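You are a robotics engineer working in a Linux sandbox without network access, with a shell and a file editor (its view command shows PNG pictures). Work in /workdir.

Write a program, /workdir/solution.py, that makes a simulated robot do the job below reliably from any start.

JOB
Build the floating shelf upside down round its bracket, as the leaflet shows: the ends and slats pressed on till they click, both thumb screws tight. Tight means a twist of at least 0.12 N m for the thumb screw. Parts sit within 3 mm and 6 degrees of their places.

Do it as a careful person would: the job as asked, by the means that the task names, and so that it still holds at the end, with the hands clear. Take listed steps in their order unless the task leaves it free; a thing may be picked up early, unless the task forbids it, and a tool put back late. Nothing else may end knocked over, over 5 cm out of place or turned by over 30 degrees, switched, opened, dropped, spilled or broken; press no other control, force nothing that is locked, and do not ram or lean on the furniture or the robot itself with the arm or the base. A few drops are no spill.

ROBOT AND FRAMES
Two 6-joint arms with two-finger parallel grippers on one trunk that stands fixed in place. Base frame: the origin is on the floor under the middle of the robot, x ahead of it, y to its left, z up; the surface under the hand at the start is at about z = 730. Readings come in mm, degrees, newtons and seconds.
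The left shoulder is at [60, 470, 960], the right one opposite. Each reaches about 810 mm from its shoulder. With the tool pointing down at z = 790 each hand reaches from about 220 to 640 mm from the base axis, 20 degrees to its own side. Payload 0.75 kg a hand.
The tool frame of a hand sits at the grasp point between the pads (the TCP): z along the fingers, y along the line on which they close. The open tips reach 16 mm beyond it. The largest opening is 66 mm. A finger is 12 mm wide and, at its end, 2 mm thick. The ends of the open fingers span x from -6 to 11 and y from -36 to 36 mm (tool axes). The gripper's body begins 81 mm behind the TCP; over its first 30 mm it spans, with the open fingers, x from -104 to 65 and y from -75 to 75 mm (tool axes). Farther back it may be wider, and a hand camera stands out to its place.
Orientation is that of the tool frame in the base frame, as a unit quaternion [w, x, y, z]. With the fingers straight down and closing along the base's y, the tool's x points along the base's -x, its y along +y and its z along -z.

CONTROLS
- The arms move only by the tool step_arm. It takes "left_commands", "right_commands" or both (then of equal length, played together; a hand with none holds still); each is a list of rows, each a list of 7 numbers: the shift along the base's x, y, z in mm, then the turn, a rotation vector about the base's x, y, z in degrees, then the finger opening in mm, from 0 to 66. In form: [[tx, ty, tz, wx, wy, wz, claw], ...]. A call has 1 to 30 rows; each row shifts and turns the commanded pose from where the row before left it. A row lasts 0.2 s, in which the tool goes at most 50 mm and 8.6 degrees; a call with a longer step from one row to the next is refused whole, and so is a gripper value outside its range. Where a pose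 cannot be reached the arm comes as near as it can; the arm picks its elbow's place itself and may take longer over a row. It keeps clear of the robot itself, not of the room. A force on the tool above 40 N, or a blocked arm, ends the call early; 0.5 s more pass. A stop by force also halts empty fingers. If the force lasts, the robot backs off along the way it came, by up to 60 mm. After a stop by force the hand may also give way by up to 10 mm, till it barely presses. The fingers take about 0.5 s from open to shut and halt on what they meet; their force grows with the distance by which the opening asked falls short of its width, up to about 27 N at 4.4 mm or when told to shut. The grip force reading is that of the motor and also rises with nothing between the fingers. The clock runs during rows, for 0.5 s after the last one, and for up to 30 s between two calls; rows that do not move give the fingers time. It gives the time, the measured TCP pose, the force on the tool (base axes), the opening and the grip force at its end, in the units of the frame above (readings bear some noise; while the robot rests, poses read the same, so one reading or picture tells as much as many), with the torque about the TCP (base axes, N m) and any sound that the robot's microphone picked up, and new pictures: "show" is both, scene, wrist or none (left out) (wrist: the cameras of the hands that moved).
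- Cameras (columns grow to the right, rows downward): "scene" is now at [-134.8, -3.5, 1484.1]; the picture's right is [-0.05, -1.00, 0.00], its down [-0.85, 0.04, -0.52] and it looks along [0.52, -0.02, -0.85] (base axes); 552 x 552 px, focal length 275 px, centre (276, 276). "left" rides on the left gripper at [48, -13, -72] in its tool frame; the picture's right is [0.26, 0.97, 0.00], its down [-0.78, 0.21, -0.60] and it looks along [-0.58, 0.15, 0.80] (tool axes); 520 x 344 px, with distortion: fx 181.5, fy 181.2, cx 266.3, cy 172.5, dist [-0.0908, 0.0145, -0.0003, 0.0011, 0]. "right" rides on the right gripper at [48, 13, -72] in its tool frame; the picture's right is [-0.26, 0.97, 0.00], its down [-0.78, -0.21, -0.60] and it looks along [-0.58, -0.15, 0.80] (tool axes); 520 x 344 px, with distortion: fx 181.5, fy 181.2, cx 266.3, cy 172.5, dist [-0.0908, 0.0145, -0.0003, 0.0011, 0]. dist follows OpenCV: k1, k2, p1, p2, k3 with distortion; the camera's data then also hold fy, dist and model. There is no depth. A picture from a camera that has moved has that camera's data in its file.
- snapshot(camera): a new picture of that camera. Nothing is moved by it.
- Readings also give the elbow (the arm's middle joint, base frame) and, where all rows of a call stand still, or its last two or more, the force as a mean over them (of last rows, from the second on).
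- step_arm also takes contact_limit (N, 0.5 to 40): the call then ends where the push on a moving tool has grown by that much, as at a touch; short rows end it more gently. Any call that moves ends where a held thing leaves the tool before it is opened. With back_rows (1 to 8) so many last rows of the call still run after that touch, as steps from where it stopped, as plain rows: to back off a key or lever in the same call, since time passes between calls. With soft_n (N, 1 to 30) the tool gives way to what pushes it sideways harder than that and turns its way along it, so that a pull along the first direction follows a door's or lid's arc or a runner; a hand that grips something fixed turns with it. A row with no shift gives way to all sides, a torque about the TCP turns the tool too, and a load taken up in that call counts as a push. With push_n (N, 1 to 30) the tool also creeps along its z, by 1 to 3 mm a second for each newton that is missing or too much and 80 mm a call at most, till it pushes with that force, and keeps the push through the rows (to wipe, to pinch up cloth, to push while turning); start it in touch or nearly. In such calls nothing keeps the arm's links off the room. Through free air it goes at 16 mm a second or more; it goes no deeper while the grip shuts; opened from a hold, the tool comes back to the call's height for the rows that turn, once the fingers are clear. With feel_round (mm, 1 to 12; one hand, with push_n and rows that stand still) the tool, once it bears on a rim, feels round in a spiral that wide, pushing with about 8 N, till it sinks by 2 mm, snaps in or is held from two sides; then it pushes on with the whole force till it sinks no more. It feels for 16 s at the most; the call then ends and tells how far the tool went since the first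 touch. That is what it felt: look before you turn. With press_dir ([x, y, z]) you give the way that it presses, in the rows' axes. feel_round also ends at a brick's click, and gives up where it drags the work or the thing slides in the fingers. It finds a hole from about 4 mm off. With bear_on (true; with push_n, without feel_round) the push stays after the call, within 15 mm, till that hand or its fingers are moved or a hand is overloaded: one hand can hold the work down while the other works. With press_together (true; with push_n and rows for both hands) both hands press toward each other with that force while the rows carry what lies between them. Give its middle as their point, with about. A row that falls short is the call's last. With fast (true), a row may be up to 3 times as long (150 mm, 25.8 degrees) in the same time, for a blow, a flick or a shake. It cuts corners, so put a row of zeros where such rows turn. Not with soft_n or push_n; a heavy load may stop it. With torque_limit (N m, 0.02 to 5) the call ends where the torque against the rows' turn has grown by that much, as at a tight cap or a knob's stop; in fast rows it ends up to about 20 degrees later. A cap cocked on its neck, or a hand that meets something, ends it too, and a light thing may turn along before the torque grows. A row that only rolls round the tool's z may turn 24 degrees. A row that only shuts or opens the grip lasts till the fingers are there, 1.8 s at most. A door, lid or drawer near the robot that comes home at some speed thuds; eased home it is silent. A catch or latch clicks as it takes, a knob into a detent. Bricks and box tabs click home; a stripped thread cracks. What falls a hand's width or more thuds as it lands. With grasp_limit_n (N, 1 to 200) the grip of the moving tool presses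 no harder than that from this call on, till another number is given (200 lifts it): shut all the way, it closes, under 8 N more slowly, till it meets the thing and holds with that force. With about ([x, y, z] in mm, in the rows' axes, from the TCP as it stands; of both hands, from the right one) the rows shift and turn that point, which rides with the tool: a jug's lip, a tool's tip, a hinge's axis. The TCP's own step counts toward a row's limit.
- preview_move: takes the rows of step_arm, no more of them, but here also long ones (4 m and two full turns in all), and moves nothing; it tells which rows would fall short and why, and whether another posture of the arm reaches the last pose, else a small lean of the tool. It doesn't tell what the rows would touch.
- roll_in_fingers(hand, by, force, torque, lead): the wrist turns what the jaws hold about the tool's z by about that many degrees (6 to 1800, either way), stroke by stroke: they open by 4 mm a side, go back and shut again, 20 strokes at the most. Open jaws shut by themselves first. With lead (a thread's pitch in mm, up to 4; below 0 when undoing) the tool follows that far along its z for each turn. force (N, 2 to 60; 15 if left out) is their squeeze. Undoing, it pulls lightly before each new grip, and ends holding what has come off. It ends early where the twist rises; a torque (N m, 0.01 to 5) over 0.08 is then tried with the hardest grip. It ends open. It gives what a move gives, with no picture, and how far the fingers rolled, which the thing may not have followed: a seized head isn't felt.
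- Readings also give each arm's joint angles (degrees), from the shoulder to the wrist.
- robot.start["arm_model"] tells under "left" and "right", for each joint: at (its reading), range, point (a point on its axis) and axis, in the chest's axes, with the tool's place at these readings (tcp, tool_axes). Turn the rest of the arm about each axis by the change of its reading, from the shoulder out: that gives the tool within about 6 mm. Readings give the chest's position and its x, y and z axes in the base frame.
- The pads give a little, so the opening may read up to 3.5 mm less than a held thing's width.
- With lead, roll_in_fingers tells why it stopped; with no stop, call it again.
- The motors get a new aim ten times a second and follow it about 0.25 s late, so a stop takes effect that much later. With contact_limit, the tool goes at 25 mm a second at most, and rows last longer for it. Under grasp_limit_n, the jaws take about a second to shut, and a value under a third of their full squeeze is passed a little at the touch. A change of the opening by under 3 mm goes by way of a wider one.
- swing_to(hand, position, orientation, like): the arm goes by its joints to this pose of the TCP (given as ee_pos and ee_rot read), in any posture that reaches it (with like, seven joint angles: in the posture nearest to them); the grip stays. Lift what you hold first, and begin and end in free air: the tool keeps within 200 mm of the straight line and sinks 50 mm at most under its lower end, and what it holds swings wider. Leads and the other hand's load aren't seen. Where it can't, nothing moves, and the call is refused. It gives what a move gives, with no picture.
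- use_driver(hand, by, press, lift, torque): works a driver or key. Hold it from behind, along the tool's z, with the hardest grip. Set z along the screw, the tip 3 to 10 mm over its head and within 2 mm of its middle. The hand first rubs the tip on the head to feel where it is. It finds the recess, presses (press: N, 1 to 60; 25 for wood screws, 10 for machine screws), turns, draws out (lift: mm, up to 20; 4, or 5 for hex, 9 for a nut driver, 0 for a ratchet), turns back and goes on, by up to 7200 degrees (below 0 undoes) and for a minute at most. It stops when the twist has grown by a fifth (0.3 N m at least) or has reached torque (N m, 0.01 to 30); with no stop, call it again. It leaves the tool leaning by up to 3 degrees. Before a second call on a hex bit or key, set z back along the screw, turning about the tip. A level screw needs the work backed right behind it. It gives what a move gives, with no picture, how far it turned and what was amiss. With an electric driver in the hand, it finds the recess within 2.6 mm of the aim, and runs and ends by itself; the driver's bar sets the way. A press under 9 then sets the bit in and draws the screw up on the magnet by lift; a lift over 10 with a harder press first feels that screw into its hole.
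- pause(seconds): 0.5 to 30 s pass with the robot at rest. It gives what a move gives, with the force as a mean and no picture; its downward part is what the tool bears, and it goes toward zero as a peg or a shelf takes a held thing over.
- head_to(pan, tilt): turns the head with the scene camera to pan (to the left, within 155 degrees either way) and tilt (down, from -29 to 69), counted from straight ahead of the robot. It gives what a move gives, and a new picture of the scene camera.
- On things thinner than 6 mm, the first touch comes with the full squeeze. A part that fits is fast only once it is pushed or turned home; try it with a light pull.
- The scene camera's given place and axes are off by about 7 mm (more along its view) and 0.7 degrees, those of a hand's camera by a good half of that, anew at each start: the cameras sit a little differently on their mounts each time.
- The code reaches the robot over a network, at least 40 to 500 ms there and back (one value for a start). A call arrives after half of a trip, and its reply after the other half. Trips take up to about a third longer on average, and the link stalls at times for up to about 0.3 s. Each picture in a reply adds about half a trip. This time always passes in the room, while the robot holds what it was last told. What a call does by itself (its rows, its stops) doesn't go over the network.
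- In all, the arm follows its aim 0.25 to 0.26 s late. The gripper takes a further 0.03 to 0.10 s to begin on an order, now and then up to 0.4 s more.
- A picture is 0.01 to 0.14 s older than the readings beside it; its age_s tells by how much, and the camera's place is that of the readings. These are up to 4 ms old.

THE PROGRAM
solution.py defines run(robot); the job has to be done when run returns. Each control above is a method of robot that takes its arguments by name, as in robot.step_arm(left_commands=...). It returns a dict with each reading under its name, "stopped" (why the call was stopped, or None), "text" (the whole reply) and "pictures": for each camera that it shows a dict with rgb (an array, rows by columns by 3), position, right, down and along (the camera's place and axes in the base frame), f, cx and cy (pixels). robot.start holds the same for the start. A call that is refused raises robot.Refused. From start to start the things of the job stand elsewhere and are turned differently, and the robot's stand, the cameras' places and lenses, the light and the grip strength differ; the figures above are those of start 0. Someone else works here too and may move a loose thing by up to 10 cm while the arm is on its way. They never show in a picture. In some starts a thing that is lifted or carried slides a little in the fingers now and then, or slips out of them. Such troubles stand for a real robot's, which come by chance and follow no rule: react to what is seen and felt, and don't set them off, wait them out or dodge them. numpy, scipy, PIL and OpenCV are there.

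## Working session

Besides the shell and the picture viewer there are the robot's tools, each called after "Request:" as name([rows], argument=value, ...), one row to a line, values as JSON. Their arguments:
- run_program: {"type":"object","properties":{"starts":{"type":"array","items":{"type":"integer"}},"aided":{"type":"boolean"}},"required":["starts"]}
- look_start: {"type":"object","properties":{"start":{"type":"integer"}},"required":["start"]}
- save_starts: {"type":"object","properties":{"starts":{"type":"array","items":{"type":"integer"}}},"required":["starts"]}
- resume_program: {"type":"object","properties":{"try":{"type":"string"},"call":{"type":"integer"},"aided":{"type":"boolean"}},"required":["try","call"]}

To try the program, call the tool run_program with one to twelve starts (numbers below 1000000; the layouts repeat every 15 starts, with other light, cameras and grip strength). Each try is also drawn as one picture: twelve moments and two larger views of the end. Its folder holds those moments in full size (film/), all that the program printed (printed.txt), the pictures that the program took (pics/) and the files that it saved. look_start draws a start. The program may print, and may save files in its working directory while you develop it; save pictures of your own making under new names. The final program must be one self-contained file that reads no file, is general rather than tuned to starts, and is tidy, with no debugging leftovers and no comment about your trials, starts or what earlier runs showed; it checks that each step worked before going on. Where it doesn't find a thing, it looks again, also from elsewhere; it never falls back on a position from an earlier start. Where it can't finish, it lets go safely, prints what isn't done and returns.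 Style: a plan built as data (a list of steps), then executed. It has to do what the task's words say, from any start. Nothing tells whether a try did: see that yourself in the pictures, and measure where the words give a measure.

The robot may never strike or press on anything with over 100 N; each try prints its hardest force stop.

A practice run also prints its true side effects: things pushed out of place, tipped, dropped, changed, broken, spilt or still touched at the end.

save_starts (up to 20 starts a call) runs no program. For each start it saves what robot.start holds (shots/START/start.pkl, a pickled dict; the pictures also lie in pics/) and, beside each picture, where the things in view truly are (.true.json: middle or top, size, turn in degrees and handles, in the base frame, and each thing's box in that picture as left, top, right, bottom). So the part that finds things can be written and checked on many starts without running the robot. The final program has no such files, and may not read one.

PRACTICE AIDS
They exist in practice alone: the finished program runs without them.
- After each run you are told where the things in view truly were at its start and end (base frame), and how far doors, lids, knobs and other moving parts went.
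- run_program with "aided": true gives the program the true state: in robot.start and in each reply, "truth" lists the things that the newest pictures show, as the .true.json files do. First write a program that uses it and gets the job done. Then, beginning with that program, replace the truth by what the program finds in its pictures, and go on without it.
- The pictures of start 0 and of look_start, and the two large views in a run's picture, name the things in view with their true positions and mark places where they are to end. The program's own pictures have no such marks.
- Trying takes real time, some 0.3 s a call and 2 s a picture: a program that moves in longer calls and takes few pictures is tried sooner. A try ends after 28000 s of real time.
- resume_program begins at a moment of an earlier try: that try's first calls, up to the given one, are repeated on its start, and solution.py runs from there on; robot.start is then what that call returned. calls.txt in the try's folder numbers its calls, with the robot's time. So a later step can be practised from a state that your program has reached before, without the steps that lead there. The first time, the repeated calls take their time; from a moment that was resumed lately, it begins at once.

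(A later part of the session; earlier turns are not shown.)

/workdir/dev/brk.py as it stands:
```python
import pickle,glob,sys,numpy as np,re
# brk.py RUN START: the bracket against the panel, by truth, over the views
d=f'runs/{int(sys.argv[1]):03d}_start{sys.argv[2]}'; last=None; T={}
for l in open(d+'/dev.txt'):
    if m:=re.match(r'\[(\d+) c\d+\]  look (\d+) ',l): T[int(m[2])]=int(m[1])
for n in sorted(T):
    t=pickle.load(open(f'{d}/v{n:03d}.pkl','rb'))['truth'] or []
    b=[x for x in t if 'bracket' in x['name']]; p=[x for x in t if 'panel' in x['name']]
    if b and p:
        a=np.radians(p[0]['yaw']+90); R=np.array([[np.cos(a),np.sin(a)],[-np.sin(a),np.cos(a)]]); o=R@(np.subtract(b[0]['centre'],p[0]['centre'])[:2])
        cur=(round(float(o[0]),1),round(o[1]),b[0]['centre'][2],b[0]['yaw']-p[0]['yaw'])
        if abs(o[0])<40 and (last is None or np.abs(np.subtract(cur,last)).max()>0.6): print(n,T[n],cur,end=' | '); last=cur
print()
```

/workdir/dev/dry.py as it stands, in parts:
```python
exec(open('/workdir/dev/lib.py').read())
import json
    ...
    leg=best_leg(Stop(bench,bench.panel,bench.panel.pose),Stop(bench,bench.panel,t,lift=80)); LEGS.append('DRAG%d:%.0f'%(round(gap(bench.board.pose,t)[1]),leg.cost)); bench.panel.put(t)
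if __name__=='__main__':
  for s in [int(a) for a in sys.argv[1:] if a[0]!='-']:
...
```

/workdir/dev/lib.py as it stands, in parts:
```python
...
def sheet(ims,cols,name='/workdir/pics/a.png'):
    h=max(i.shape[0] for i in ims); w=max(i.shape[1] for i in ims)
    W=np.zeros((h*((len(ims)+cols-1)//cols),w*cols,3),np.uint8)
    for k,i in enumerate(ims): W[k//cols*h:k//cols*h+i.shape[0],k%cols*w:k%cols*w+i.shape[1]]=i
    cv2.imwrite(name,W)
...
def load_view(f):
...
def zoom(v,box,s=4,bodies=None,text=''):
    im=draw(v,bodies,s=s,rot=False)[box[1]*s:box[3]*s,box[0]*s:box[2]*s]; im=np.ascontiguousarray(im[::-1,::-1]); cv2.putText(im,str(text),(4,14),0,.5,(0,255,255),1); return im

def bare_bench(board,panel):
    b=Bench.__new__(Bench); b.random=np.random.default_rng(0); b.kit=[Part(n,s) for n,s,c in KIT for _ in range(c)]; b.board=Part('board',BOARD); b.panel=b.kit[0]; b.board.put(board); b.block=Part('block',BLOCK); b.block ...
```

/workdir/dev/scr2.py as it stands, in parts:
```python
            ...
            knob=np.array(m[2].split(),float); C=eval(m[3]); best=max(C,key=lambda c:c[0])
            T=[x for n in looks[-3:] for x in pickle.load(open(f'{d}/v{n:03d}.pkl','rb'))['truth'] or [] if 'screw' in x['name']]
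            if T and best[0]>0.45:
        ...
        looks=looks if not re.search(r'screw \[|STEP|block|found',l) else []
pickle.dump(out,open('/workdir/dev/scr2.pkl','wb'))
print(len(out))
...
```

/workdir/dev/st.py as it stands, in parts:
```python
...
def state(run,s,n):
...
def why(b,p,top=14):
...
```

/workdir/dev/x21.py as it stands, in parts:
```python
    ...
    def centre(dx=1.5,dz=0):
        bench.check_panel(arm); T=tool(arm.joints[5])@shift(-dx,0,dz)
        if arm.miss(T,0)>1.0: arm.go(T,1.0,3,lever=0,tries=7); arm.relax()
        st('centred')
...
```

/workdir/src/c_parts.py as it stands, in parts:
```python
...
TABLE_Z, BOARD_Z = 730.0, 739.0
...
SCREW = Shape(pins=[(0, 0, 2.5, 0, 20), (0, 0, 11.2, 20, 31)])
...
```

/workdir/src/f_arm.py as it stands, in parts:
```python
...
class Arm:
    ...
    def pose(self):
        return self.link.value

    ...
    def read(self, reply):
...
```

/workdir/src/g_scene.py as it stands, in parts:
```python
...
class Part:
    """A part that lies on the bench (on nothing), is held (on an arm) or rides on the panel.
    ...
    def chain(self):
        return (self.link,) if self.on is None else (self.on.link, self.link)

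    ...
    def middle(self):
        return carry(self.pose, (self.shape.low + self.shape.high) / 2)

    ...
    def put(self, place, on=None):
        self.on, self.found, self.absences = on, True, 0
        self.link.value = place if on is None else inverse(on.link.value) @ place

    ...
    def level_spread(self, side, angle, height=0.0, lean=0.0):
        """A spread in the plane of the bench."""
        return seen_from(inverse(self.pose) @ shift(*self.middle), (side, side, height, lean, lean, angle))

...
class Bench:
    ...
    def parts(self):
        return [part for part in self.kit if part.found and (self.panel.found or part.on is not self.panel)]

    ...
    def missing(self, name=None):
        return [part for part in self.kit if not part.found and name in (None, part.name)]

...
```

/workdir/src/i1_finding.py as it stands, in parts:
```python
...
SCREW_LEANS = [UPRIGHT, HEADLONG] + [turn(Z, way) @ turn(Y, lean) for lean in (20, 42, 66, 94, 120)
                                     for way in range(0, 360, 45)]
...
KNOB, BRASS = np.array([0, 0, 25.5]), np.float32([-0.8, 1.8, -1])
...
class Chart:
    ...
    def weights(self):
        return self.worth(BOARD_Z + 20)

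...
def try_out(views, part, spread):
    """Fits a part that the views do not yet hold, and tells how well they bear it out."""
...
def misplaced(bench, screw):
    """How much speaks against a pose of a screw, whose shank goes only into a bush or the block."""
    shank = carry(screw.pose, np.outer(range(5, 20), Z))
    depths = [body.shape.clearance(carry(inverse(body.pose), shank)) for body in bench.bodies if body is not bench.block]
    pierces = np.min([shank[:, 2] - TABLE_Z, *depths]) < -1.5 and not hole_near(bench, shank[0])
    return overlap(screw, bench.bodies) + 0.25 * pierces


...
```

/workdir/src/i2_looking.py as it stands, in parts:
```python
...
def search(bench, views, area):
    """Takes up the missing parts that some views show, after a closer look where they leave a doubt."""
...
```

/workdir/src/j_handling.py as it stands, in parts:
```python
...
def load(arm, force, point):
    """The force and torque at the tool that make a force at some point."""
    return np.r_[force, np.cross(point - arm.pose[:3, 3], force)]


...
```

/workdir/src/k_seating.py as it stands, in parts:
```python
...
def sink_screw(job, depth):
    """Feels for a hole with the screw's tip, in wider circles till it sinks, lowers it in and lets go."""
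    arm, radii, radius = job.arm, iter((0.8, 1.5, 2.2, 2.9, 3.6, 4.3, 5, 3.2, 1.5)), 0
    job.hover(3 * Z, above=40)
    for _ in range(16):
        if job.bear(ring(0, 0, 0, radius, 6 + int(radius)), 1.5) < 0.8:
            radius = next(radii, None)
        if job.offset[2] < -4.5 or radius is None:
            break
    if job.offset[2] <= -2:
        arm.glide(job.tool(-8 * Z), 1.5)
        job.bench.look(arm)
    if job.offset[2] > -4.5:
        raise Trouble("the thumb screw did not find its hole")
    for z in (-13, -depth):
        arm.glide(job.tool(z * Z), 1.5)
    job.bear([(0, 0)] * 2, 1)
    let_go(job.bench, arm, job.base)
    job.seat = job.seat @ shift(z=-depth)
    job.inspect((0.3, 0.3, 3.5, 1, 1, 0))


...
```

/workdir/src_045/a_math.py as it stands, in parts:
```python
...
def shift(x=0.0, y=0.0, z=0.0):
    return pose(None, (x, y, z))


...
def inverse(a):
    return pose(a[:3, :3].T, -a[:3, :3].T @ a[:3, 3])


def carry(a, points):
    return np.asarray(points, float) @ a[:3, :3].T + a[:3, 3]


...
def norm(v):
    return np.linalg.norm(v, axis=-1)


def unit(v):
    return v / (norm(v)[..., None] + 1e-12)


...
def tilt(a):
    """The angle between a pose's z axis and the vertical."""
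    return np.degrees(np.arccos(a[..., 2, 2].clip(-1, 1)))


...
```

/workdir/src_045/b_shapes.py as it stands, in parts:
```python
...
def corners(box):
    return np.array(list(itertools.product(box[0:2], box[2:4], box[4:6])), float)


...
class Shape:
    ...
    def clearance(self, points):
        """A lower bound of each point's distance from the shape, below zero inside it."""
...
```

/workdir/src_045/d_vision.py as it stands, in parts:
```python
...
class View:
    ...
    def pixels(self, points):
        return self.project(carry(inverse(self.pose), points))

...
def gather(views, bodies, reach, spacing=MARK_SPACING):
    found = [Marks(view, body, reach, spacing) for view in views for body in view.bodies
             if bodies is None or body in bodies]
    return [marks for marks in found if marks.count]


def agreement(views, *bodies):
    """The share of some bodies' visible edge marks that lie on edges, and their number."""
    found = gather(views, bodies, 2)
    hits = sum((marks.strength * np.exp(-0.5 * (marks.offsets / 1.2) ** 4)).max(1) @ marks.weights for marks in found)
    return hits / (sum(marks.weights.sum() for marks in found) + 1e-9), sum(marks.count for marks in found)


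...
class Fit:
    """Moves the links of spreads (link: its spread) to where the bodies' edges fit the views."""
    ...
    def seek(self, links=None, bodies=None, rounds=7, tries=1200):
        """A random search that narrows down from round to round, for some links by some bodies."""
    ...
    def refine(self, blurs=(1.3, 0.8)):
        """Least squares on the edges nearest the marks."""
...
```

```bash
cd /workdir; export OMP_NUM_THREADS=1 OPENBLAS_NUM_THREADS=1; cat > dev/scr3.py <<'E'
exec(open('/workdir/dev/lib.py').read())
def case(o):
    d,ns,knob,tt,tc,best=o
    views=[load_view(f'{d}/v{n:03d}.pkl') for n in ns]; last=views[-1]
    bench=bare_bench(last.d['board'],last.parts[0].pose); bench.block.put(last.d.get('block',bench.block.pose))
    for p,(n,P,on) in zip(last.parts[1:],last.d['parts'][1:]):
        q=bench.missing(p.name)[0]; q.put(p.pose,bench.panel if on=='panel' else None); q.fast=on=='panel'
    for v in views: v.bodies=[b for b in bench.bodies]+v.fingers
    return bench,views,knob
if __name__=='__main__':
    C=pickle.load(open('/workdir/dev/scr2.pkl','rb')); k=int(sys.argv[1]); R={}
    for i,o in enumerate(C):
        if i%2!=k: continue
        bench,views,knob=case(o)
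        trials=[Part("thumb screw",SCREW,shift(*knob)@lean@shift(*-KNOB)) for lean in SCREW_LEANS]
        trials=[t for t in trials if carry(t.pose,SCREW.corners)[:,2].min()>TABLE_Z-8]
        out=[]
        for t in trials: t.first=try_out(views,t,(2,8,5,8))-misplaced(bench,t)
        trials.sort(key=lambda t:-t.first)
        for t in trials[:16]:
            s=try_out(views,t,(1,4,1.5,4)); out.append((t.first,s,misplaced(bench,t),t.pose))
        u=Part("thumb screw",SCREW,shift(*knob)@shift(*-KNOB)); s=try_out(views,u,(2.5,0,6)); out.append((None,s,misplaced(bench,u),u.pose))
        R[i]=out
    pickle.dump(R,open(f'/tmp/pool{k}.pkl','wb'))
E
time (python dev/scr3.py 0 & python dev/scr3.py 1; wait)
```

```text
real	3m46.265s
user	6m34.945s
sys	0m49.551s
```

```bash
cd /workdir; export OMP_NUM_THREADS=1 OPENBLAS_NUM_THREADS=1; cat > dev/scr4.py <<'E'
__name__='x'
exec(open('/workdir/dev/scr3.py').read())
C=pickle.load(open('/workdir/dev/scr2.pkl','rb')); R={**pickle.load(open('/tmp/pool0.pkl','rb')),**pickle.load(open('/tmp/pool1.pkl','rb'))}
def feats(bench,views,P):
    p=Part('thumb screw',SCREW,P); vs=[copy.copy(v) for v in views]
    for v in vs: v.bodies=[*v.bodies,p]
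    found=gather(vs,[p],2); F={}
    W=sum(m.weights.sum() for m in found)+1e-9; n=sum(m.count for m in found)
    for sat in (0.045,0.1,0.2):
        for ker in (0.7,1.2):
            h=0
            for m in found:
                c=0.045**2*m.strength/(1-m.strength+1e-9); s=c/(c+sat**2)
                h+=(s*np.exp(-.5*(m.offsets/ker)**4)).max(1)@m.weights
            F[sat,ker]=h/W*n/(n+8); F['sum',sat,ker]=h
    # recall: image edges on the knob that the model explains
    rec=tot=0; iou=[]
    for v,c in zip(vs,CACHE):
        ms=gather([v],None,1,1.0) if 0 else gather([v],[p],1,1.0)
        if len(c['px'])==0: continue
        tot+=c['w'].sum()
        if ms:
            m=ms[0]; D=norm(c['px'][:,None]-m.pixels[None]); al=abs(c['n']@m.normals.T)
            rec+=(np.exp(-.5*(D/1.2)**4)*(al>0.85)).max(1)@c['w']
    F['rec']=rec/(tot+1e-9)
    pts=carry(P,SCREW.corners); cl=np.min([pts[:,2]-TABLE_Z]+[b.shape.clearance(carry(inverse(b.pose),pts)) for b in bench.bodies],0)
    F['tip']=cl[SCREW.corners[:,2]<1].min(); F['knob']=cl[SCREW.corners[:,2]>19][16:].min() if 0 else cl[norm(SCREW.corners[:,:2])>5].min()
    return F
def cache(bench,views,centre):
    out=[]
    for v in views:
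        ax,ay,sc=v.slopes; sl=np.stack([ax,ay],-1)*sc[...,None,None]
        e=cv2.Canny(*np.int16(1000*np.moveaxis(sl,-1,0)),12,24,L2gradient=True)
        for marks in gather([v],None,1,2):
            for px in marks.pixels.round().astype(int): cv2.circle(e,tuple(px),1,0,-1)
        r,c=np.nonzero(e); px=np.c_[c,r].astype(float); cc=v.pixels(centre[None])[0]; rad=14.5*181/norm(v.pose[:3,3]-centre)
        k=norm(px-cc)<rad; s=sl[r[k],c[k]]; con=(s**2).sum((1,2))
        out.append(dict(px=px[k],n=unit(s[np.arange(len(s)),norm(s).argmax(1)]) if len(s) else s,w=con/(con+0.1**2)))
    return out
k=int(sys.argv[1]); O={}
for i in sorted(R):
    if i%2!=k: continue
    bench,views,knob=case(C[i]); best=max(R[i],key=lambda t:t[1]-t[2])
    CACHE=cache(bench,views,carry(best[3],KNOB))
    O[i]=[dict(feats(bench,views,P),first=f,s=s,mis=m,tilt=tilt(P),P=P) for f,s,m,P in R[i]]
pickle.dump(O,open(f'/tmp/feat{k}.pkl','wb'))
E
time (python dev/scr4.py 0 & python dev/scr4.py 1; wait)
cat > dev/scr5.py <<'E'
import pickle,numpy as np
C=pickle.load(open('/workdir/dev/scr2.pkl','rb')); O={**pickle.load(open('/tmp/feat0.pkl','rb')),**pickle.load(open('/tmp/feat1.pkl','rb'))}
def ev(name,f,top=16,show=False):
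    E=[];M=[]
    for i in sorted(O):
        c=O[i][:-1][:top]+O[i][-1:]; sc=np.array([f(t)+0.05*(t['first'] is None) for t in c]); b=c[sc.argmax()]
        e=np.array([abs(t['tilt']-C[i][3]) for t in c]); E.append(abs(b['tilt']-C[i][3]))
        if (e<9).any() and (e>16).any(): M.append(sc[e<9].max()-sc[e>16].max())
        if show and E[-1]>9: print('   ',i,C[i][0][14:],C[i][3],round(b['tilt']),round(sc.max(),2),[(round(t['tilt']),round(s,2)) for t,s in zip(c,sc) if abs(t['tilt']-C[i][3])<9][:3])
    E=np.array(E); print(name,'>9:',(E>9).sum(),'>15:',(E>15).sum(),'>30:',(E>30).sum(),'margins',np.percentile(M,[3,10,25,50]).round(2))
def floating(t):
    if t['tilt']<8 or t['tilt']>172: return 0
    return np.clip((t['knob']-2)/4,0,1)+np.clip((t['tip']-2)/4,0,1)*(t['tilt']<80)
if __name__=='__main__':
  ev('base4',lambda t:t['s']-t['mis'],4,True); ev('base',lambda t:t['s']-t['mis'])
  for sat in (0.045,0.1,0.2):
    for ker in (0.7,1.2): ev(str((sat,ker)),lambda t:t[sat,ker]-t['mis'])
  for a in (0.3,0.5,0.7,1): ev('rec%.1f'%a,lambda t:(1-a)*t['s']+a*t['rec']-t['mis'])
  ev('float',lambda t:t['s']-t['mis']-0.1*floating(t))
  ev('rec+float',lambda t:.5*t['s']+.5*t['rec']-t['mis']-0.1*floating(t),16,True)
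E
python dev/scr5.py
```

```text
    14 040_start29 96 81 0.67 [(98, np.float64(0.66))]
    22 041_start37 42 26 0.6 [(40, np.float64(0.58))]
    51 043_start37 42 30 0.6 [(38, np.float64(0.56)), (40, np.float64(0.54))]
    53 043_start41 180 167 0.59 []
    114 045_start69 0 12 0.68 [(0, np.float64(0.63))]
    121 046_start2002 42 20 0.57 [(39, np.float64(0.53))]
base4 >9: 6 >15: 3 >30: 0 margins [-0.01  0.04  0.11  0.2 ]
base >9: 6 >15: 3 >30: 0 margins [0.04 0.11 0.14 0.18]
(0.045, 0.7) >9: 12 >15: 3 >30: 0 margins [0.01 0.07 0.11 0.15]
(0.045, 1.2) >9: 6 >15: 3 >30: 0 margins [0.04 0.11 0.14 0.18]
(0.1, 0.7) >9: 10 >15: 5 >30: 1 margins [0.01 0.06 0.09 0.12]
(0.1, 1.2) >9: 6 >15: 3 >30: 0 margins [0.03 0.08 0.12 0.15]
(0.2, 0.7) >9: 9 >15: 6 >30: 1 margins [-0.    0.04  0.06  0.08]
(0.2, 1.2) >9: 6 >15: 3 >30: 0 margins [0.01 0.05 0.08 0.11]
rec0.3 >9: 6 >15: 2 >30: 0 margins [0.05 0.09 0.13 0.15]
rec0.5 >9: 8 >15: 2 >30: 1 margins [0.03 0.07 0.11 0.13]
rec0.7 >9: 8 >15: 2 >30: 2 margins [0.03 0.06 0.08 0.1 ]
rec1.0 >9: 11 >15: 5 >30: 5 margins [-0.01  0.03  0.04  0.06]
float >9: 5 >15: 3 >30: 0 margins [0.04 0.12 0.17 0.19]
    9 040_start23 6 15 0.69 [(0, np.float64(0.63)), (1, np.float64(0.63)), (14, np.float64(0.68))]
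    53 043_start41 180 167 0.48 []
    61 043_start47 0 10 0.65 [(9, np.float64(0.63)), (4, np.float64(0.57)), (5, np.float64(0.58))]
    99 045_start2002 42 139 0.54 [(42, np.float64(0.54)), (35, np.float64(0.49)), (46, np.float64(0.38))]
    107 045_start61 0 10 0.64 [(4, np.float64(0.57)), (4, np.float64(0.57)), (5, np.float64(0.56))]
    121 046_start2002 42 24 0.55 [(39, np.float64(0.54)), (48, np.float64(0.53)), (38, np.float64(0.46))]
    123 046_start2002 96 83 0.46 [(98, np.float64(0.43)), (98, np.float64(0.4)), (104, np.float64(0.27))]
    136 046_start3002 0 9 0.59 [(4, np.float64(0.55)), (4, np.float64(0.54)), (4, np.float64(0.54))]
rec+float >9: 8 >15: 2 >30: 1 margins [0.03 0.07 0.11 0.13]
real	0m27.143s
user	0m49.506s
sys	0m2.346s
```

```bash
cd /workdir; cat > /tmp/a.py <<'E'
import glob,re,numpy as np
rows=[]
for d in sorted(glob.glob('/workdir/runs/04*_start*')):
    L=open(d+'/dev.txt').read().split('\n'); leg=None; st=0
    for l in L:
        if ' LEG ' in l: leg=l if 'thumb' in l else None; st=0
        if leg and ' width ' in l: st=1
        if st==1 and (m:=re.search(r'look (\d+) .*thumb screw:([\d.]+)/(\d+)(\[.*?\]) E.*? t([\d.]+)/(\d+)',l)):
            rows.append((d[14:],int(m[1]),float(m[2]),int(m[3]),float(m[5]),int(m[6]),'Pass' if 'Passing' in leg else '')); st=0
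print(len(rows))
e=np.array([abs(r[4]-r[5]) for r in rows]); a=np.array([r[2] for r in rows])
print('agree pct',np.percentile(a[e<6],[1,5,10,25,50]))
print('err pct',np.percentile(e,[50,75,90,95]))
for r in rows:
    if abs(r[4]-r[5])>=6 or r[2]<0.55: print(r)
E
python /tmp/a.py
```

```text
107
agree pct [0.3636 0.53   0.588  0.66   0.73  ]
err pct [ 1.2   2.75  4.5  11.73]
('043_start37', 291, 0.37, 46, 12.0, 0, '')
('043_start37', 332, 0.68, 33, 29.9, 41, '')
('044_start1008', 269, 0.53, 34, 3.0, 0, '')
('044_start1008', 308, 0.56, 47, 1.2, 179, '')
('044_start1014', 297, 0.5, 17, 93.6, 96, 'Pass')
('044_start38', 29, 0.05, 36, 5.1, 0, '')
('044_start43', 213, 0.53, 42, 4.2, 1, '')
('045_start2003', 39, 0.46, 44, 5.1, 1, '')
('046_start2002', 235, 0.46, 40, 19.0, 40, '')
('046_start3000', 32, 0.33, 25, 1.0, 96, '')
('046_start3000', 60, 0.37, 12, 94.1, 96, 'Pass')
('046_start3757', 182, 0.29, 30, 1.7, 96, '')
('046_start3757', 232, 0.43, 39, 4.9, 41, '')
('046_start81', 165, 0.49, 43, 8.8, 0, '')
```

```bash
cd /workdir; export OMP_NUM_THREADS=1 OPENBLAS_NUM_THREADS=1; cat > /tmp/a.py <<'E'
exec(open('/workdir/dev/st.py').read())
b=state(46,2002,260)
D=pickle.load(open('/workdir/runs/046_start2002/v260.pkl','rb'))
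print([(n,on) for n,P,on in D['parts'] if 'screw' in n])
b=state(46,2002,258)
for p in b.parts:
    if p.shape is SCREW and p.on is None:
        print(p.pose.round(2), carry(inverse(b.block.pose),carry(p.pose,[KNOB,(0,0,0)]))); why(b,p)
for n in range(257,262):
    D=pickle.load(open('/workdir/runs/046_start2002/v%03d.pkl'%n,'rb'));print(n,[(P[:3,2:].T.round(2),on) for nm,P,on in D['parts'] if 'screw' in nm])
ims=[]
for n in (255,256,257,264,265,266):
    v=load_view(f'/workdir/runs/046_start2002/v{n:03d}.pkl'); pt=(659,235,752)
    c=v.pixels(np.array([pt],float))[0].astype(int)
    box=[max(c[0]-40,0),max(c[1]-33,0),c[0]+40,c[1]+33]
    ims.append(zoom(v,box,5,[],'%d %s'%(n,(v.pose[:3,3]-pt).round())))
sheet(ims,3)
E
python /tmp/a.py
```

```text
[('thumb screw', 'panel')]
257 [(array([[   0.  ,    0.  ,    1.  ],
       [ 461.54, -168.45,  767.36]]), 'panel')]
258 [(array([[   0.  ,    0.  ,    1.  ],
       [ 462.16, -169.31,  767.36]]), 'panel')]
259 [(array([[   0.  ,    0.  ,    1.  ],
       [ 461.66, -169.94,  767.36]]), 'panel')]
260 [(array([[   0.  ,    0.  ,    1.  ],
       [ 461.79, -170.3 ,  767.36]]), 'panel')]
261 [(array([[   0.  ,    0.  ,    1.  ],
       [ 461.37, -169.5 ,  767.36]]), 'panel')]
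```

View /workdir/pics/a.png

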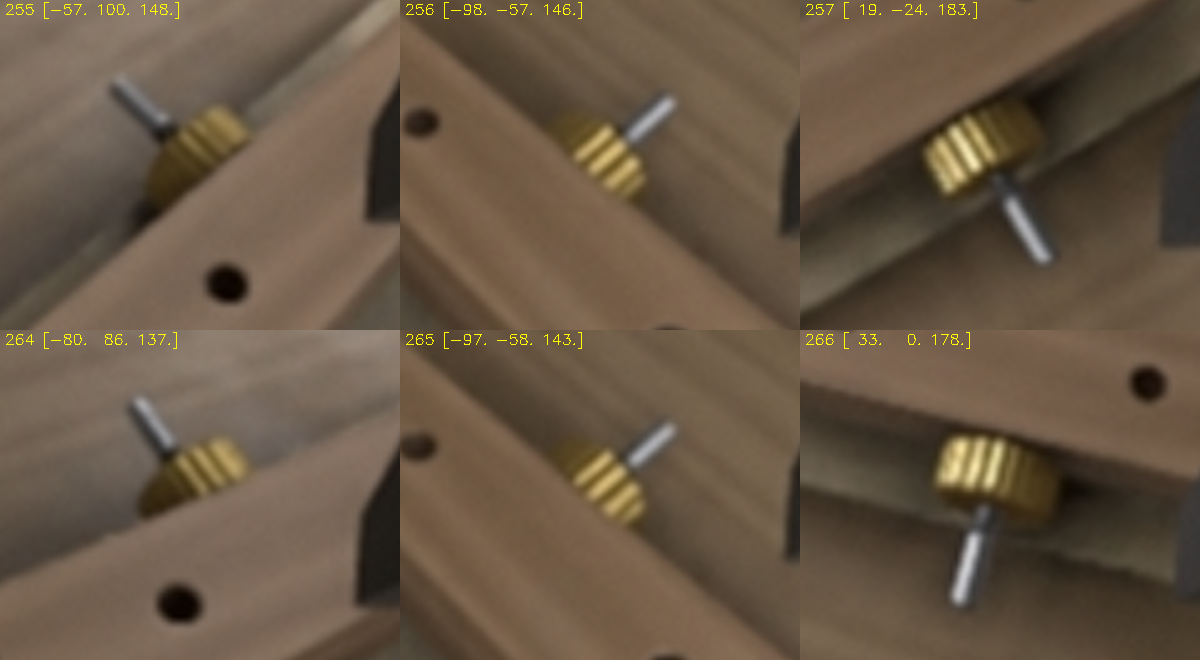

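```bash
cd /workdir; export OMP_NUM_THREADS=1 OPENBLAS_NUM_THREADS=1; cat > dev/scr6.py <<'E'
__name__='x'
exec(open('/workdir/dev/scr3.py').read())
C=pickle.load(open('/workdir/dev/scr2.pkl','rb')); R={**pickle.load(open('/tmp/pool0.pkl','rb')),**pickle.load(open('/tmp/pool1.pkl','rb'))}
def loose(views,part,spread,sg,seek):
    views=[copy.copy(v) for v in views]
    for v in views: v.bodies=[*v.bodies,part]
    links={v.chain[0]:v.chain[0].value for v in views}
    f=Fit(views,[part],{part.link:part.level_spread(*spread),**{l:(sg,sg,sg,0,0,0) for l in links}})
    if seek: f.seek(rounds=4,tries=400)
    f.refine()
    share,count=agreement(views,part)
    for l,v in links.items(): l.value=v
    return share*count/(count+8)-0.004*f.guess[-3*len(views):]@f.guess[-3*len(views):]
k=int(sys.argv[1]); O={}
for i in sorted(R):
    if i%2!=k or not (20<C[i][3]<120 or i%8<2 or C[i][3]==180): continue
    bench,views,knob=case(C[i]); O[i]=[]
    for f,s,m,P in R[i][:8]+R[i][-1:]:
        e=dict(first=f,s=s,mis=m,tilt=tilt(P))
        for sg in (0.6,1.2):
            p=Part('thumb screw',SCREW,P); sc=loose(views,p,(1,4,1.5,4) if f is not None else (1,0,1.5,0),sg,True); e[sg]=(sc-misplaced(bench,p),tilt(p.pose))
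        O[i].append(e)
pickle.dump(O,open(f'/tmp/g{k}.pkl','wb'))
E
time (python dev/scr6.py 0 & python dev/scr6.py 1; wait); cat > /tmp/b.py <<'E'
import pickle,numpy as np
C=pickle.load(open('/workdir/dev/scr2.pkl','rb')); O={**pickle.load(open('/tmp/g0.pkl','rb')),**pickle.load(open('/tmp/g1.pkl','rb'))}
for key in ('s',0.6,1.2):
    E=[];M=[];S=[]
    for i,c in sorted(O.items()):
        a=np.array([((t['s']-t['mis'],t['tilt']) if key=='s' else t[key]) for t in c]); a[-1,0]+=.05; e=abs(a[:,1]-C[i][3]); E.append(e[a[:,0].argmax()]); S.append(a[:,0].max())
        if (e<9).any() and (e>16).any(): M.append(a[e<9,0].max()-a[e>16,0].max())
    E=np.array(E); print(key,len(E),(E>6).sum(),(E>9).sum(),(E>15).sum(),np.percentile(M,[3,10,25,50]).round(2),np.percentile(S,[3,50]).round(2),[(i,round(e)) for i,e in zip(sorted(O),E) if e>9])
E
python /tmp/b.py
```

```text
s 72 6 5 3 [-0.    0.04  0.09  0.17] [0.55 0.66] [(14, 15), (22, 16), (51, 12), (53, 13), (121, 22)]
0.6 72 8 6 3 [-0.03  0.04  0.09  0.15] [0.56 0.67] [(14, 15), (22, 21), (27, 9), (51, 13), (53, 12), (121, 17)]
1.2 72 9 6 2 [-0.02  0.03  0.1   0.16] [0.55 0.66] [(17, 10), (22, 21), (51, 11), (53, 12), (121, 17), (128, 9)]
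real	0m39.961s
user	1m6.911s
sys	0m7.375s
```

```bash
cd /workdir; export OMP_NUM_THREADS=1 OPENBLAS_NUM_THREADS=1; cat > /tmp/a.py <<'E'
__name__='x'
exec(open('/workdir/dev/scr3.py').read())
C=pickle.load(open('/workdir/dev/scr2.pkl','rb')); R={**pickle.load(open('/tmp/pool0.pkl','rb')),**pickle.load(open('/tmp/pool1.pkl','rb'))}
ims=[]
for i in (22,121):
    bench,views,knob=case(C[i])
    good=max([t for t in R[i] if abs(tilt(t[3])-42)<7],key=lambda t:t[1]-t[2]); bad=max([t for t in R[i] if abs(tilt(t[3])-42)>12],key=lambda t:t[1]-t[2])
    for t in (good,bad):
        p=Part('thumb screw',SCREW,t[3]); print(i,t[:3],tilt(t[3]),t[3][:3,2:].T.round(1))
        for v in views:
            v=copy.copy(v); v.bodies=[*v.bodies,p]; c=v.pixels(p.middle[None])[0].astype(int)
            ims.append(zoom(v,[c[0]-22,c[1]-18,c[0]+22,c[1]+18],7,[p],'%d t%d'%(i,tilt(t[3]))))
sheet(ims,3)
E
python /tmp/a.py
```

```text
22 (np.float64(0.5738729453683268), np.float64(0.5808796570597807), np.float64(0.0)) 39.806601899951325 [[ -0.6  -0.1   0.8]
 [668.4 243.7 730.6]]
22 (np.float64(0.5963783815210401), np.float64(0.6024834280526552), np.float64(0.0)) 25.703657168768842 [[ -0.4  -0.1   0.9]
 [661.  245.1 726.9]]
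121 (np.float64(0.5446310756035923), np.float64(0.5315231689525801), np.float64(0.0)) 39.12225757853814 [[ -0.6  -0.1   0.8]
 [681.6 238.8 731.1]]
121 (np.float64(0.5697540676908731), np.float64(0.5747727474791448), np.float64(0.0)) 20.454397452772984 [[ -0.3  -0.1   0.9]
 [672.  238.9 727.4]]
```

View /workdir/pics/a.png

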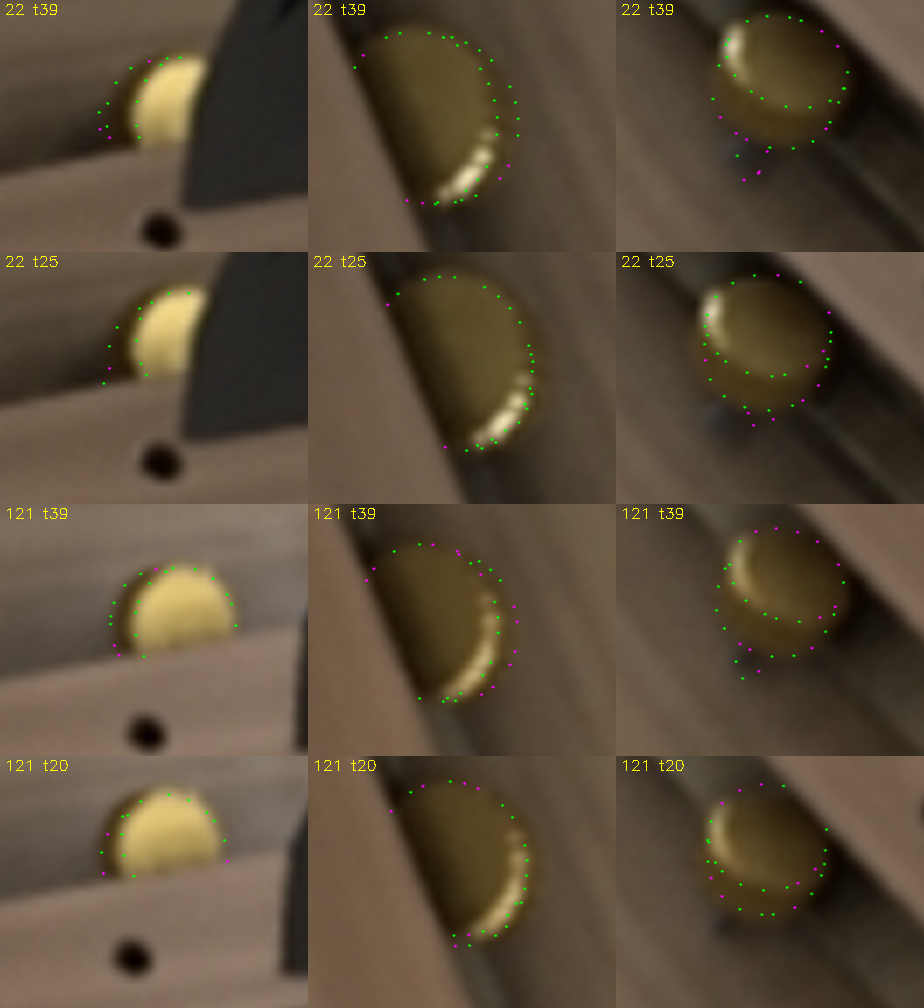

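```bash
cd /workdir; cat > /tmp/b.py <<'E'
__name__='x'
exec(open('/workdir/dev/scr5.py').read())
T=[ (t['tip'],t['knob'],C[i][3]) for i in O for t in [max([t for t in O[i] if abs(t['tilt']-C[i][3])<7] or O[i][-1:],key=lambda t:t['s'])]]
T=np.array(T)
for lo,hi in ((0,15),(30,50),(60,110),(170,181)):
    k=(T[:,2]>=lo)&(T[:,2]<hi); print(lo,k.sum(),np.percentile(T[k,0],[0,10,25,50,75,90,100]).round(1),np.percentile(T[k,1],[0,10,50,90,100]).round(1))
ev('base',lambda t:t['s']-t['mis'])
def sunk(t,z0): return max(0,730-z0-(t['P'][2,3]-2.5*np.sin(np.radians(t['tilt']))))
for a in (0.015,0.03):
  for z0 in (0.5,1.5): ev('pierce %s %s'%(a,z0),lambda t:t['s']-t['mis']-a*sunk(t,z0),16,True)
for b in (0.002,0.005,0.01): ev('sum %s'%b,lambda t:t['s']-t['mis']+b*t['sum',0.045,1.2],16,True)
ev('all',lambda t:t['s']-t['mis']+.003*t['sum',0.045,1.2]-.03*sunk(t,.5)-.1*floating(t),16,True)
E
python /tmp/b.py | sed 's/np.float64//g'
```

```text
0 99 [-5.4 -2.7 -1.1 -0.7  0.   0.6  5.9] [-2.5 -0.5 15.3 19.3 20.7]
30 15 [-2.5 -1.9 -1.5 -1.  -0.2  0.3  2. ] [-0.7 -0.5 -0.3  0.3  0.7]
60 16 [-11.7 -11.1  -1.6   9.9  11.9  13.6  13.8] [-2.7 -1.1 -0.9  0.4  1.1]
170 17 [10.1 17.6 29.1 30.2 30.5 31.6 36.2] [-2.1 -1.6 -0.9  2.4 22.5]
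base >9: 6 >15: 3 >30: 0 margins [0.04 0.11 0.14 0.18]
    14 040_start29 96 81 0.67 [(98, (0.66)), (98, (0.38)), (91, (0.33))]
    51 043_start37 42 30 0.55 [(38, (0.54)), (40, (0.53))]
    53 043_start41 180 167 0.59 []
    114 045_start69 0 13 0.65 [(8, (0.62)), (0, (0.63))]
pierce 0.015 0.5 >9: 4 >15: 1 >30: 0 margins [0.05 0.11 0.14 0.18]
    14 040_start29 96 81 0.67 [(98, (0.66)), (98, (0.38)), (91, (0.33))]
    51 043_start37 42 30 0.57 [(38, (0.56)), (40, (0.54))]
    53 043_start41 180 167 0.59 []
    114 045_start69 0 13 0.66 [(8, (0.64)), (0, (0.63))]
    121 046_start2002 42 20 0.54 [(39, (0.53)), (48, (0.51)), (38, (0.45))]
pierce 0.015 1.5 >9: 5 >15: 2 >30: 0 margins [0.05 0.11 0.14 0.18]
    14 040_start29 96 81 0.67 [(98, (0.66)), (98, (0.38)), (91, (0.33))]
    53 043_start41 180 167 0.59 []
    114 045_start69 0 13 0.63 [(8, (0.59)), (0, (0.62))]
pierce 0.03 0.5 >9: 3 >15: 1 >30: 0 margins [0.05 0.11 0.14 0.18]
    14 040_start29 96 81 0.67 [(98, (0.66)), (98, (0.38)), (91, (0.33))]
    53 043_start41 180 167 0.59 []
    114 045_start69 0 13 0.65 [(8, (0.62)), (0, (0.63))]
pierce 0.03 1.5 >9: 3 >15: 1 >30: 0 margins [0.06 0.11 0.14 0.18]
    22 041_start37 42 26 0.66 [(40, (0.65)), (41, (0.43)), (39, (0.43))]
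    50 043_start37 0 11 0.61 [(7, (0.59)), (6, (0.61)), (8, (0.59))]
    51 043_start37 42 30 0.65 [(38, (0.62)), (40, (0.59))]
    53 043_start41 180 167 0.72 []
    114 045_start69 0 12 0.75 [(8, (0.74)), (0, (0.7))]
    121 046_start2002 42 20 0.63 [(39, (0.59)), (48, (0.56)), (38, (0.49))]
sum 0.002 >9: 6 >15: 2 >30: 0 margins [0.05 0.12 0.15 0.19]
    22 041_start37 42 26 0.75 [(40, (0.74)), (41, (0.49)), (39, (0.5))]
    40 041_start43 0 10 0.86 [(6, (0.82)), (5, (0.83)), (5, (0.82))]
    50 043_start37 0 11 0.73 [(7, (0.7)), (6, (0.73)), (8, (0.7))]
    51 043_start37 42 30 0.73 [(38, (0.7)), (40, (0.66))]
    53 043_start41 180 167 0.92 []
    61 043_start47 0 10 0.91 [(9, (0.9)), (4, (0.84)), (5, (0.85))]
    71 044_start1008 0 11 0.97 [(6, (0.96)), (7, (0.96)), (7, (0.96))]
    108 045_start62 0 9 0.82 [(8, (0.78)), (4, (0.79)), (1, (0.74))]
    114 045_start69 0 12 0.86 [(8, (0.85)), (0, (0.8))]
    121 046_start2002 42 20 0.71 [(39, (0.68)), (48, (0.65)), (38, (0.56))]
sum 0.005 >9: 10 >15: 2 >30: 0 margins [0.07 0.13 0.16 0.19]
    33 041_start41 0 10 1.03 [(3, (1.0)), (3, (1.0)), (3, (0.98))]
    40 041_start43 0 10 1.09 [(6, (0.99)), (5, (1.01)), (5, (0.99))]
    50 043_start37 0 11 0.92 [(7, (0.89)), (6, (0.92)), (8, (0.89))]
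    51 043_start37 42 30 0.87 [(38, (0.84)), (40, (0.79))]
    53 043_start41 180 167 1.25 []
    61 043_start47 0 10 1.14 [(9, (1.13)), (4, (1.03)), (5, (1.04))]
    71 044_start1008 0 11 1.25 [(6, (1.23)), (7, (1.24)), (7, (1.23))]
    107 045_start61 0 11 1.1 [(4, (1.0)), (4, (0.99)), (5, (0.96))]
    108 045_start62 0 9 1.04 [(8, (0.98)), (4, (0.98)), (1, (0.9))]
    114 045_start69 0 12 1.04 [(8, (1.04)), (0, (0.96))]
    115 045_start69 0 10 1.05 [(5, (1.03)), (2, (1.02)), (7, (1.03))]
    121 046_start2002 42 20 0.85 [(39, (0.83)), (48, (0.79)), (38, (0.67))]
sum 0.01 >9: 12 >15: 1 >30: 0 margins [0.08 0.13 0.17 0.21]
    53 043_start41 180 167 0.69 []
all >9: 1 >15: 0 >30: 0 margins [0.07 0.13 0.17 0.2 ]
```

```bash
cd /workdir; cat > /tmp/b.py <<'E'
__name__='x'
exec(open('/workdir/dev/scr5.py').read())
def sunk(t,z0): return max(0,730-z0-(t['P'][2,3]-2.5*np.sin(np.radians(t['tilt']))))
for top in (4,6,16):
  for z0 in (.5,1,1.5):
    f=lambda t:t['s']-t['mis']-.03*sunk(t,z0)-.1*floating(t); ev('all %s %s'%(top,z0),f,top,True)
print(np.sort([max(f(t)+.05*(t['first'] is None) for t in O[i]) for i in O])[:12].round(2))
E
python /tmp/b.py | sed 's/np.float64//g'
```

```text
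    14 040_start29 96 81 0.67 [(98, (0.66))]
    53 043_start41 180 167 0.49 []
all 4 0.5 >9: 2 >15: 1 >30: 0 margins [0.05 0.07 0.14 0.25]
    14 040_start29 96 81 0.67 [(98, (0.66))]
    53 043_start41 180 167 0.49 []
all 4 1 >9: 2 >15: 1 >30: 0 margins [0.04 0.07 0.13 0.25]
    14 040_start29 96 81 0.67 [(98, (0.66))]
    53 043_start41 180 167 0.49 []
all 4 1.5 >9: 2 >15: 1 >30: 0 margins [0.03 0.07 0.13 0.25]
    14 040_start29 96 81 0.67 [(98, (0.66))]
    53 043_start41 180 167 0.49 []
all 6 0.5 >9: 2 >15: 1 >30: 0 margins [0.03 0.06 0.12 0.21]
    14 040_start29 96 81 0.67 [(98, (0.66))]
    53 043_start41 180 167 0.49 []
all 6 1 >9: 2 >15: 1 >30: 0 margins [0.03 0.06 0.12 0.21]
    14 040_start29 96 81 0.67 [(98, (0.66))]
    53 043_start41 180 167 0.49 []
all 6 1.5 >9: 2 >15: 1 >30: 0 margins [0.03 0.06 0.12 0.21]
    14 040_start29 96 81 0.67 [(98, (0.66)), (98, (0.38)), (91, (0.33))]
    53 043_start41 180 167 0.49 []
all 16 0.5 >9: 2 >15: 1 >30: 0 margins [0.06 0.12 0.16 0.19]
    14 040_start29 96 81 0.67 [(98, (0.66)), (98, (0.38)), (91, (0.33))]
    53 043_start41 180 167 0.49 []
all 16 1 >9: 2 >15: 1 >30: 0 margins [0.06 0.12 0.17 0.2 ]
    14 040_start29 96 81 0.67 [(98, (0.66)), (98, (0.38)), (91, (0.33))]
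    53 043_start41 180 167 0.49 []
all 16 1.5 >9: 2 >15: 1 >30: 0 margins [0.06 0.13 0.17 0.2 ]
[0.49 0.49 0.53 0.53 0.54 0.55 0.55 0.55 0.56 0.56 0.56 0.56]
```

```bash
cd /workdir; cat dev/y2.py | head -40; python dev/y2.py 46; python dev/brk.py 46 3003 | tail -40
```

```text
import pickle,glob,sys,numpy as np,re
np.set_printoptions(precision=1,suppress=True,linewidth=200)
names=['slide0','left','plain','drilled','screw1','screw2']; ALL={k:[] for k in names}
for d in sorted(sum([glob.glob(f'runs/{int(r):03d}_start*') for r in sys.argv[1:]],[])):
    try: L=open(d+'/dev.txt').read().split('\n')
    except: continue
    phase=None; R={k:[] for k in names}; est=None; prev=None; e0=''
    for l in L:
        if 'FINAL bracket' in l: est=l.split('bracket')[1].split(']')[0].split()[0]
        if '] slide 0' in l: R['slide0']=[prev]; phase='left'; R['left']=[]; e0=l.split('slide 0')[1].split()[0]
        if 'STEP set the plain' in l: phase='left'
        if 'hover' in l and phase=='left': phase=None
        if 'FINAL plain' in l: phase='plain'
        if 'hover' in l and phase=='plain': phase=None
        if 'FINAL drilled' in l: phase='drilled'
        if 'STEP tighten' in l and phase=='drilled': phase=None
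        if 'STEP put the left' in l: phase='screw1'
        if 'STEP tighten the left' in l: phase=-1
        if phase==-1 and (m:=re.search(r'\] depth ([\d.]+)',l)) and float(m[1])>18: phase='screw2'
        if (m:=re.match(r'\[(\d+) c\d+\]  look (\d+) ',l)) and int(m[2])>60:
            try: t=pickle.load(open(f'{d}/v{int(m[2]):03d}.pkl','rb'))['truth'] or []
            except: continue
            b=[x for x in t if 'bracket' in x['name']]; p=[x for x in t if 'panel' in x['name']]
            if b and p:
                a=np.radians(p[0]['yaw']+90); Rm=np.array([[np.cos(a),np.sin(a)],[-np.sin(a),np.cos(a)]]); o=Rm@(np.subtract(b[0]['centre'],p[0]['centre'])[:2])
                prev=(o[0],b[0]['yaw']-p[0]['yaw'])
                if phase in R: R[phase].append(prev)
    if est: print(d[5:].ljust(14),e0.ljust(7),est.ljust(7),*[(str(np.mean(R[k],0)) if R[k] else '-').ljust(12) for k in R])
    for k in R:
        if R[k]: ALL[k].append(np.mean(R[k],0))
for k,S in ALL.items(): print(k,np.median(S,0),np.mean(S,0),np.std(S,0),len(S))
046_start2002  [-0.3   [0.17   [-8.  0.]    [-8.  0.]    [-10.  -1.]  [-9.7 -0.5]  [-10.  -0.]  -           
046_start3000  [-0.96  [-0.91  [-10.   0.]  [-10.   0.]  [-10.   0.]  [-10.   0.]  [-10.   -0.8] [-10.   0.] 
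046_start3001  [-0.46  [0.04   [-9.  0.]    [-9.1  0. ]  [-10.   0.]  [-10.   0.]  [-10.  -1.]  [-9.1 -0.6] 
046_start3002  [-0.94  [-0.76  [-9.  0.]    [-9.  0.]    [-9.  0.]    [-10.4  -0.1] [-10.   0.]  [-10.   0.] 
046_start3003  [-1.11  [-0.97  [-9.  0.]    [-9.  0.]    [-10.   0.]  [-12.1  -0.9] [-10.2   0. ] [-9.  0.]   
046_start3504  [-0.12  [0.8    [-9.  0.]    [-12.  -1.]  [-13.   0.]  [-11.6   0. ] [-10.   0.]  [-9.3  0. ] 
046_start3757  [-0.72  [-0.23  [-9.  0.]    [-12.   0.]  [-12.   0.]  [-12.6   0. ] [-11.   1.]  [-11.   1.] 
046_start81    [0.72   [0.98   [-7. -1.]    [-8. -1.]    [-7. -1.]    [-7.  -0.7]  [-7.8 -1. ]  [-9.  0.]   
slide0 [-9.  0.] [-8.8 -0.1] [0.8 0.3] 8
left [-9.  0.] [-9.6 -0.2] [1.5 0.4] 8
plain [-10.   0.] [-10.1  -0.2] [1.7 0.4] 8
drilled [-10.2  -0. ] [-10.4  -0.3] [1.6 0.3] 8
screw1 [-10.  -0.] [-9.9 -0.2] [0.8 0.6] 8
screw2 [-9.3  0. ] [-9.6  0.1] [0.7 0.4] 7
109 613 (-34.0, 0, 767.0, 1.0) | 110 615 (-26.0, 0, 767.0, 1.0) | 111 617 (-18.0, -1, 766.0, 0.0) | 112 619 (-12.0, 0, 766.0, 0.0) | 113 620 (-9.0, 0, 766.0, 0.0) | 114 628 (-21.0, -1, 763.0, 0.0) | 123 660 (-21.0, -1, 762.0, 0.0) | 124 663 (-19.0, -1, 765.0, 0.0) | 125 665 (-13.0, 0, 765.0, 0.0) | 126 667 (-10.0, 0, 765.0, 1.0) | 127 668 (-9.0, 0, 765.0, 1.0) | 128 674 (-10.0, 0, 764.0, 1.0) | 136 705 (-9.0, 0, 764.0, 1.0) | 137 707 (-10.0, 0, 765.0, 0.0) | 138 708 (-9.0, 0, 765.0, 0.0) | 139 714 (-9.0, 0, 764.0, 0.0) | 152 775 (-10.0, 0, 764.0, 0.0) | 164 847 (-12.0, 0, 764.0, -1.0) | 175 901 (-13.0, 0, 764.0, 0.0) | 176 909 (-12.0, -1, 764.0, -1.0) | 182 941 (-13.0, -1, 764.0, 0.0) | 184 959 (-13.0, 0, 764.0, 0.0) | 186 970 (-12.0, 0, 764.0, 0.0) | 202 1105 (-12.0, -1, 764.0, 0.0) | 220 1236 (-12.0, 0, 764.0, 0.0) | 223 1261 (-11.0, 0, 764.0, 1.0) | 231 1317 (-11.0, 0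, 764.0, 0.0) | 239 1370 (-11.0, -1, 764.0, 1.0) | 243 1397 (-11.0, 0, 764.0, 0.0) | 247 1423 (-10.0, 0, 764.0, 0.0) | 255 1471 (-11.0, 0, 764.0, 0.0) | 263 1510 (-10.0, 0, 764.0, 0.0) | 265 1521 (-11.0, 0, 764.0, 0.0) | 269 1544 (-10.0, 0, 764.0, 0.0) | 271 1555 (-10.0, -1, 764.0, 0.0) | 275 1589 (-9.0, 0, 764.0, 0.0) | 
```

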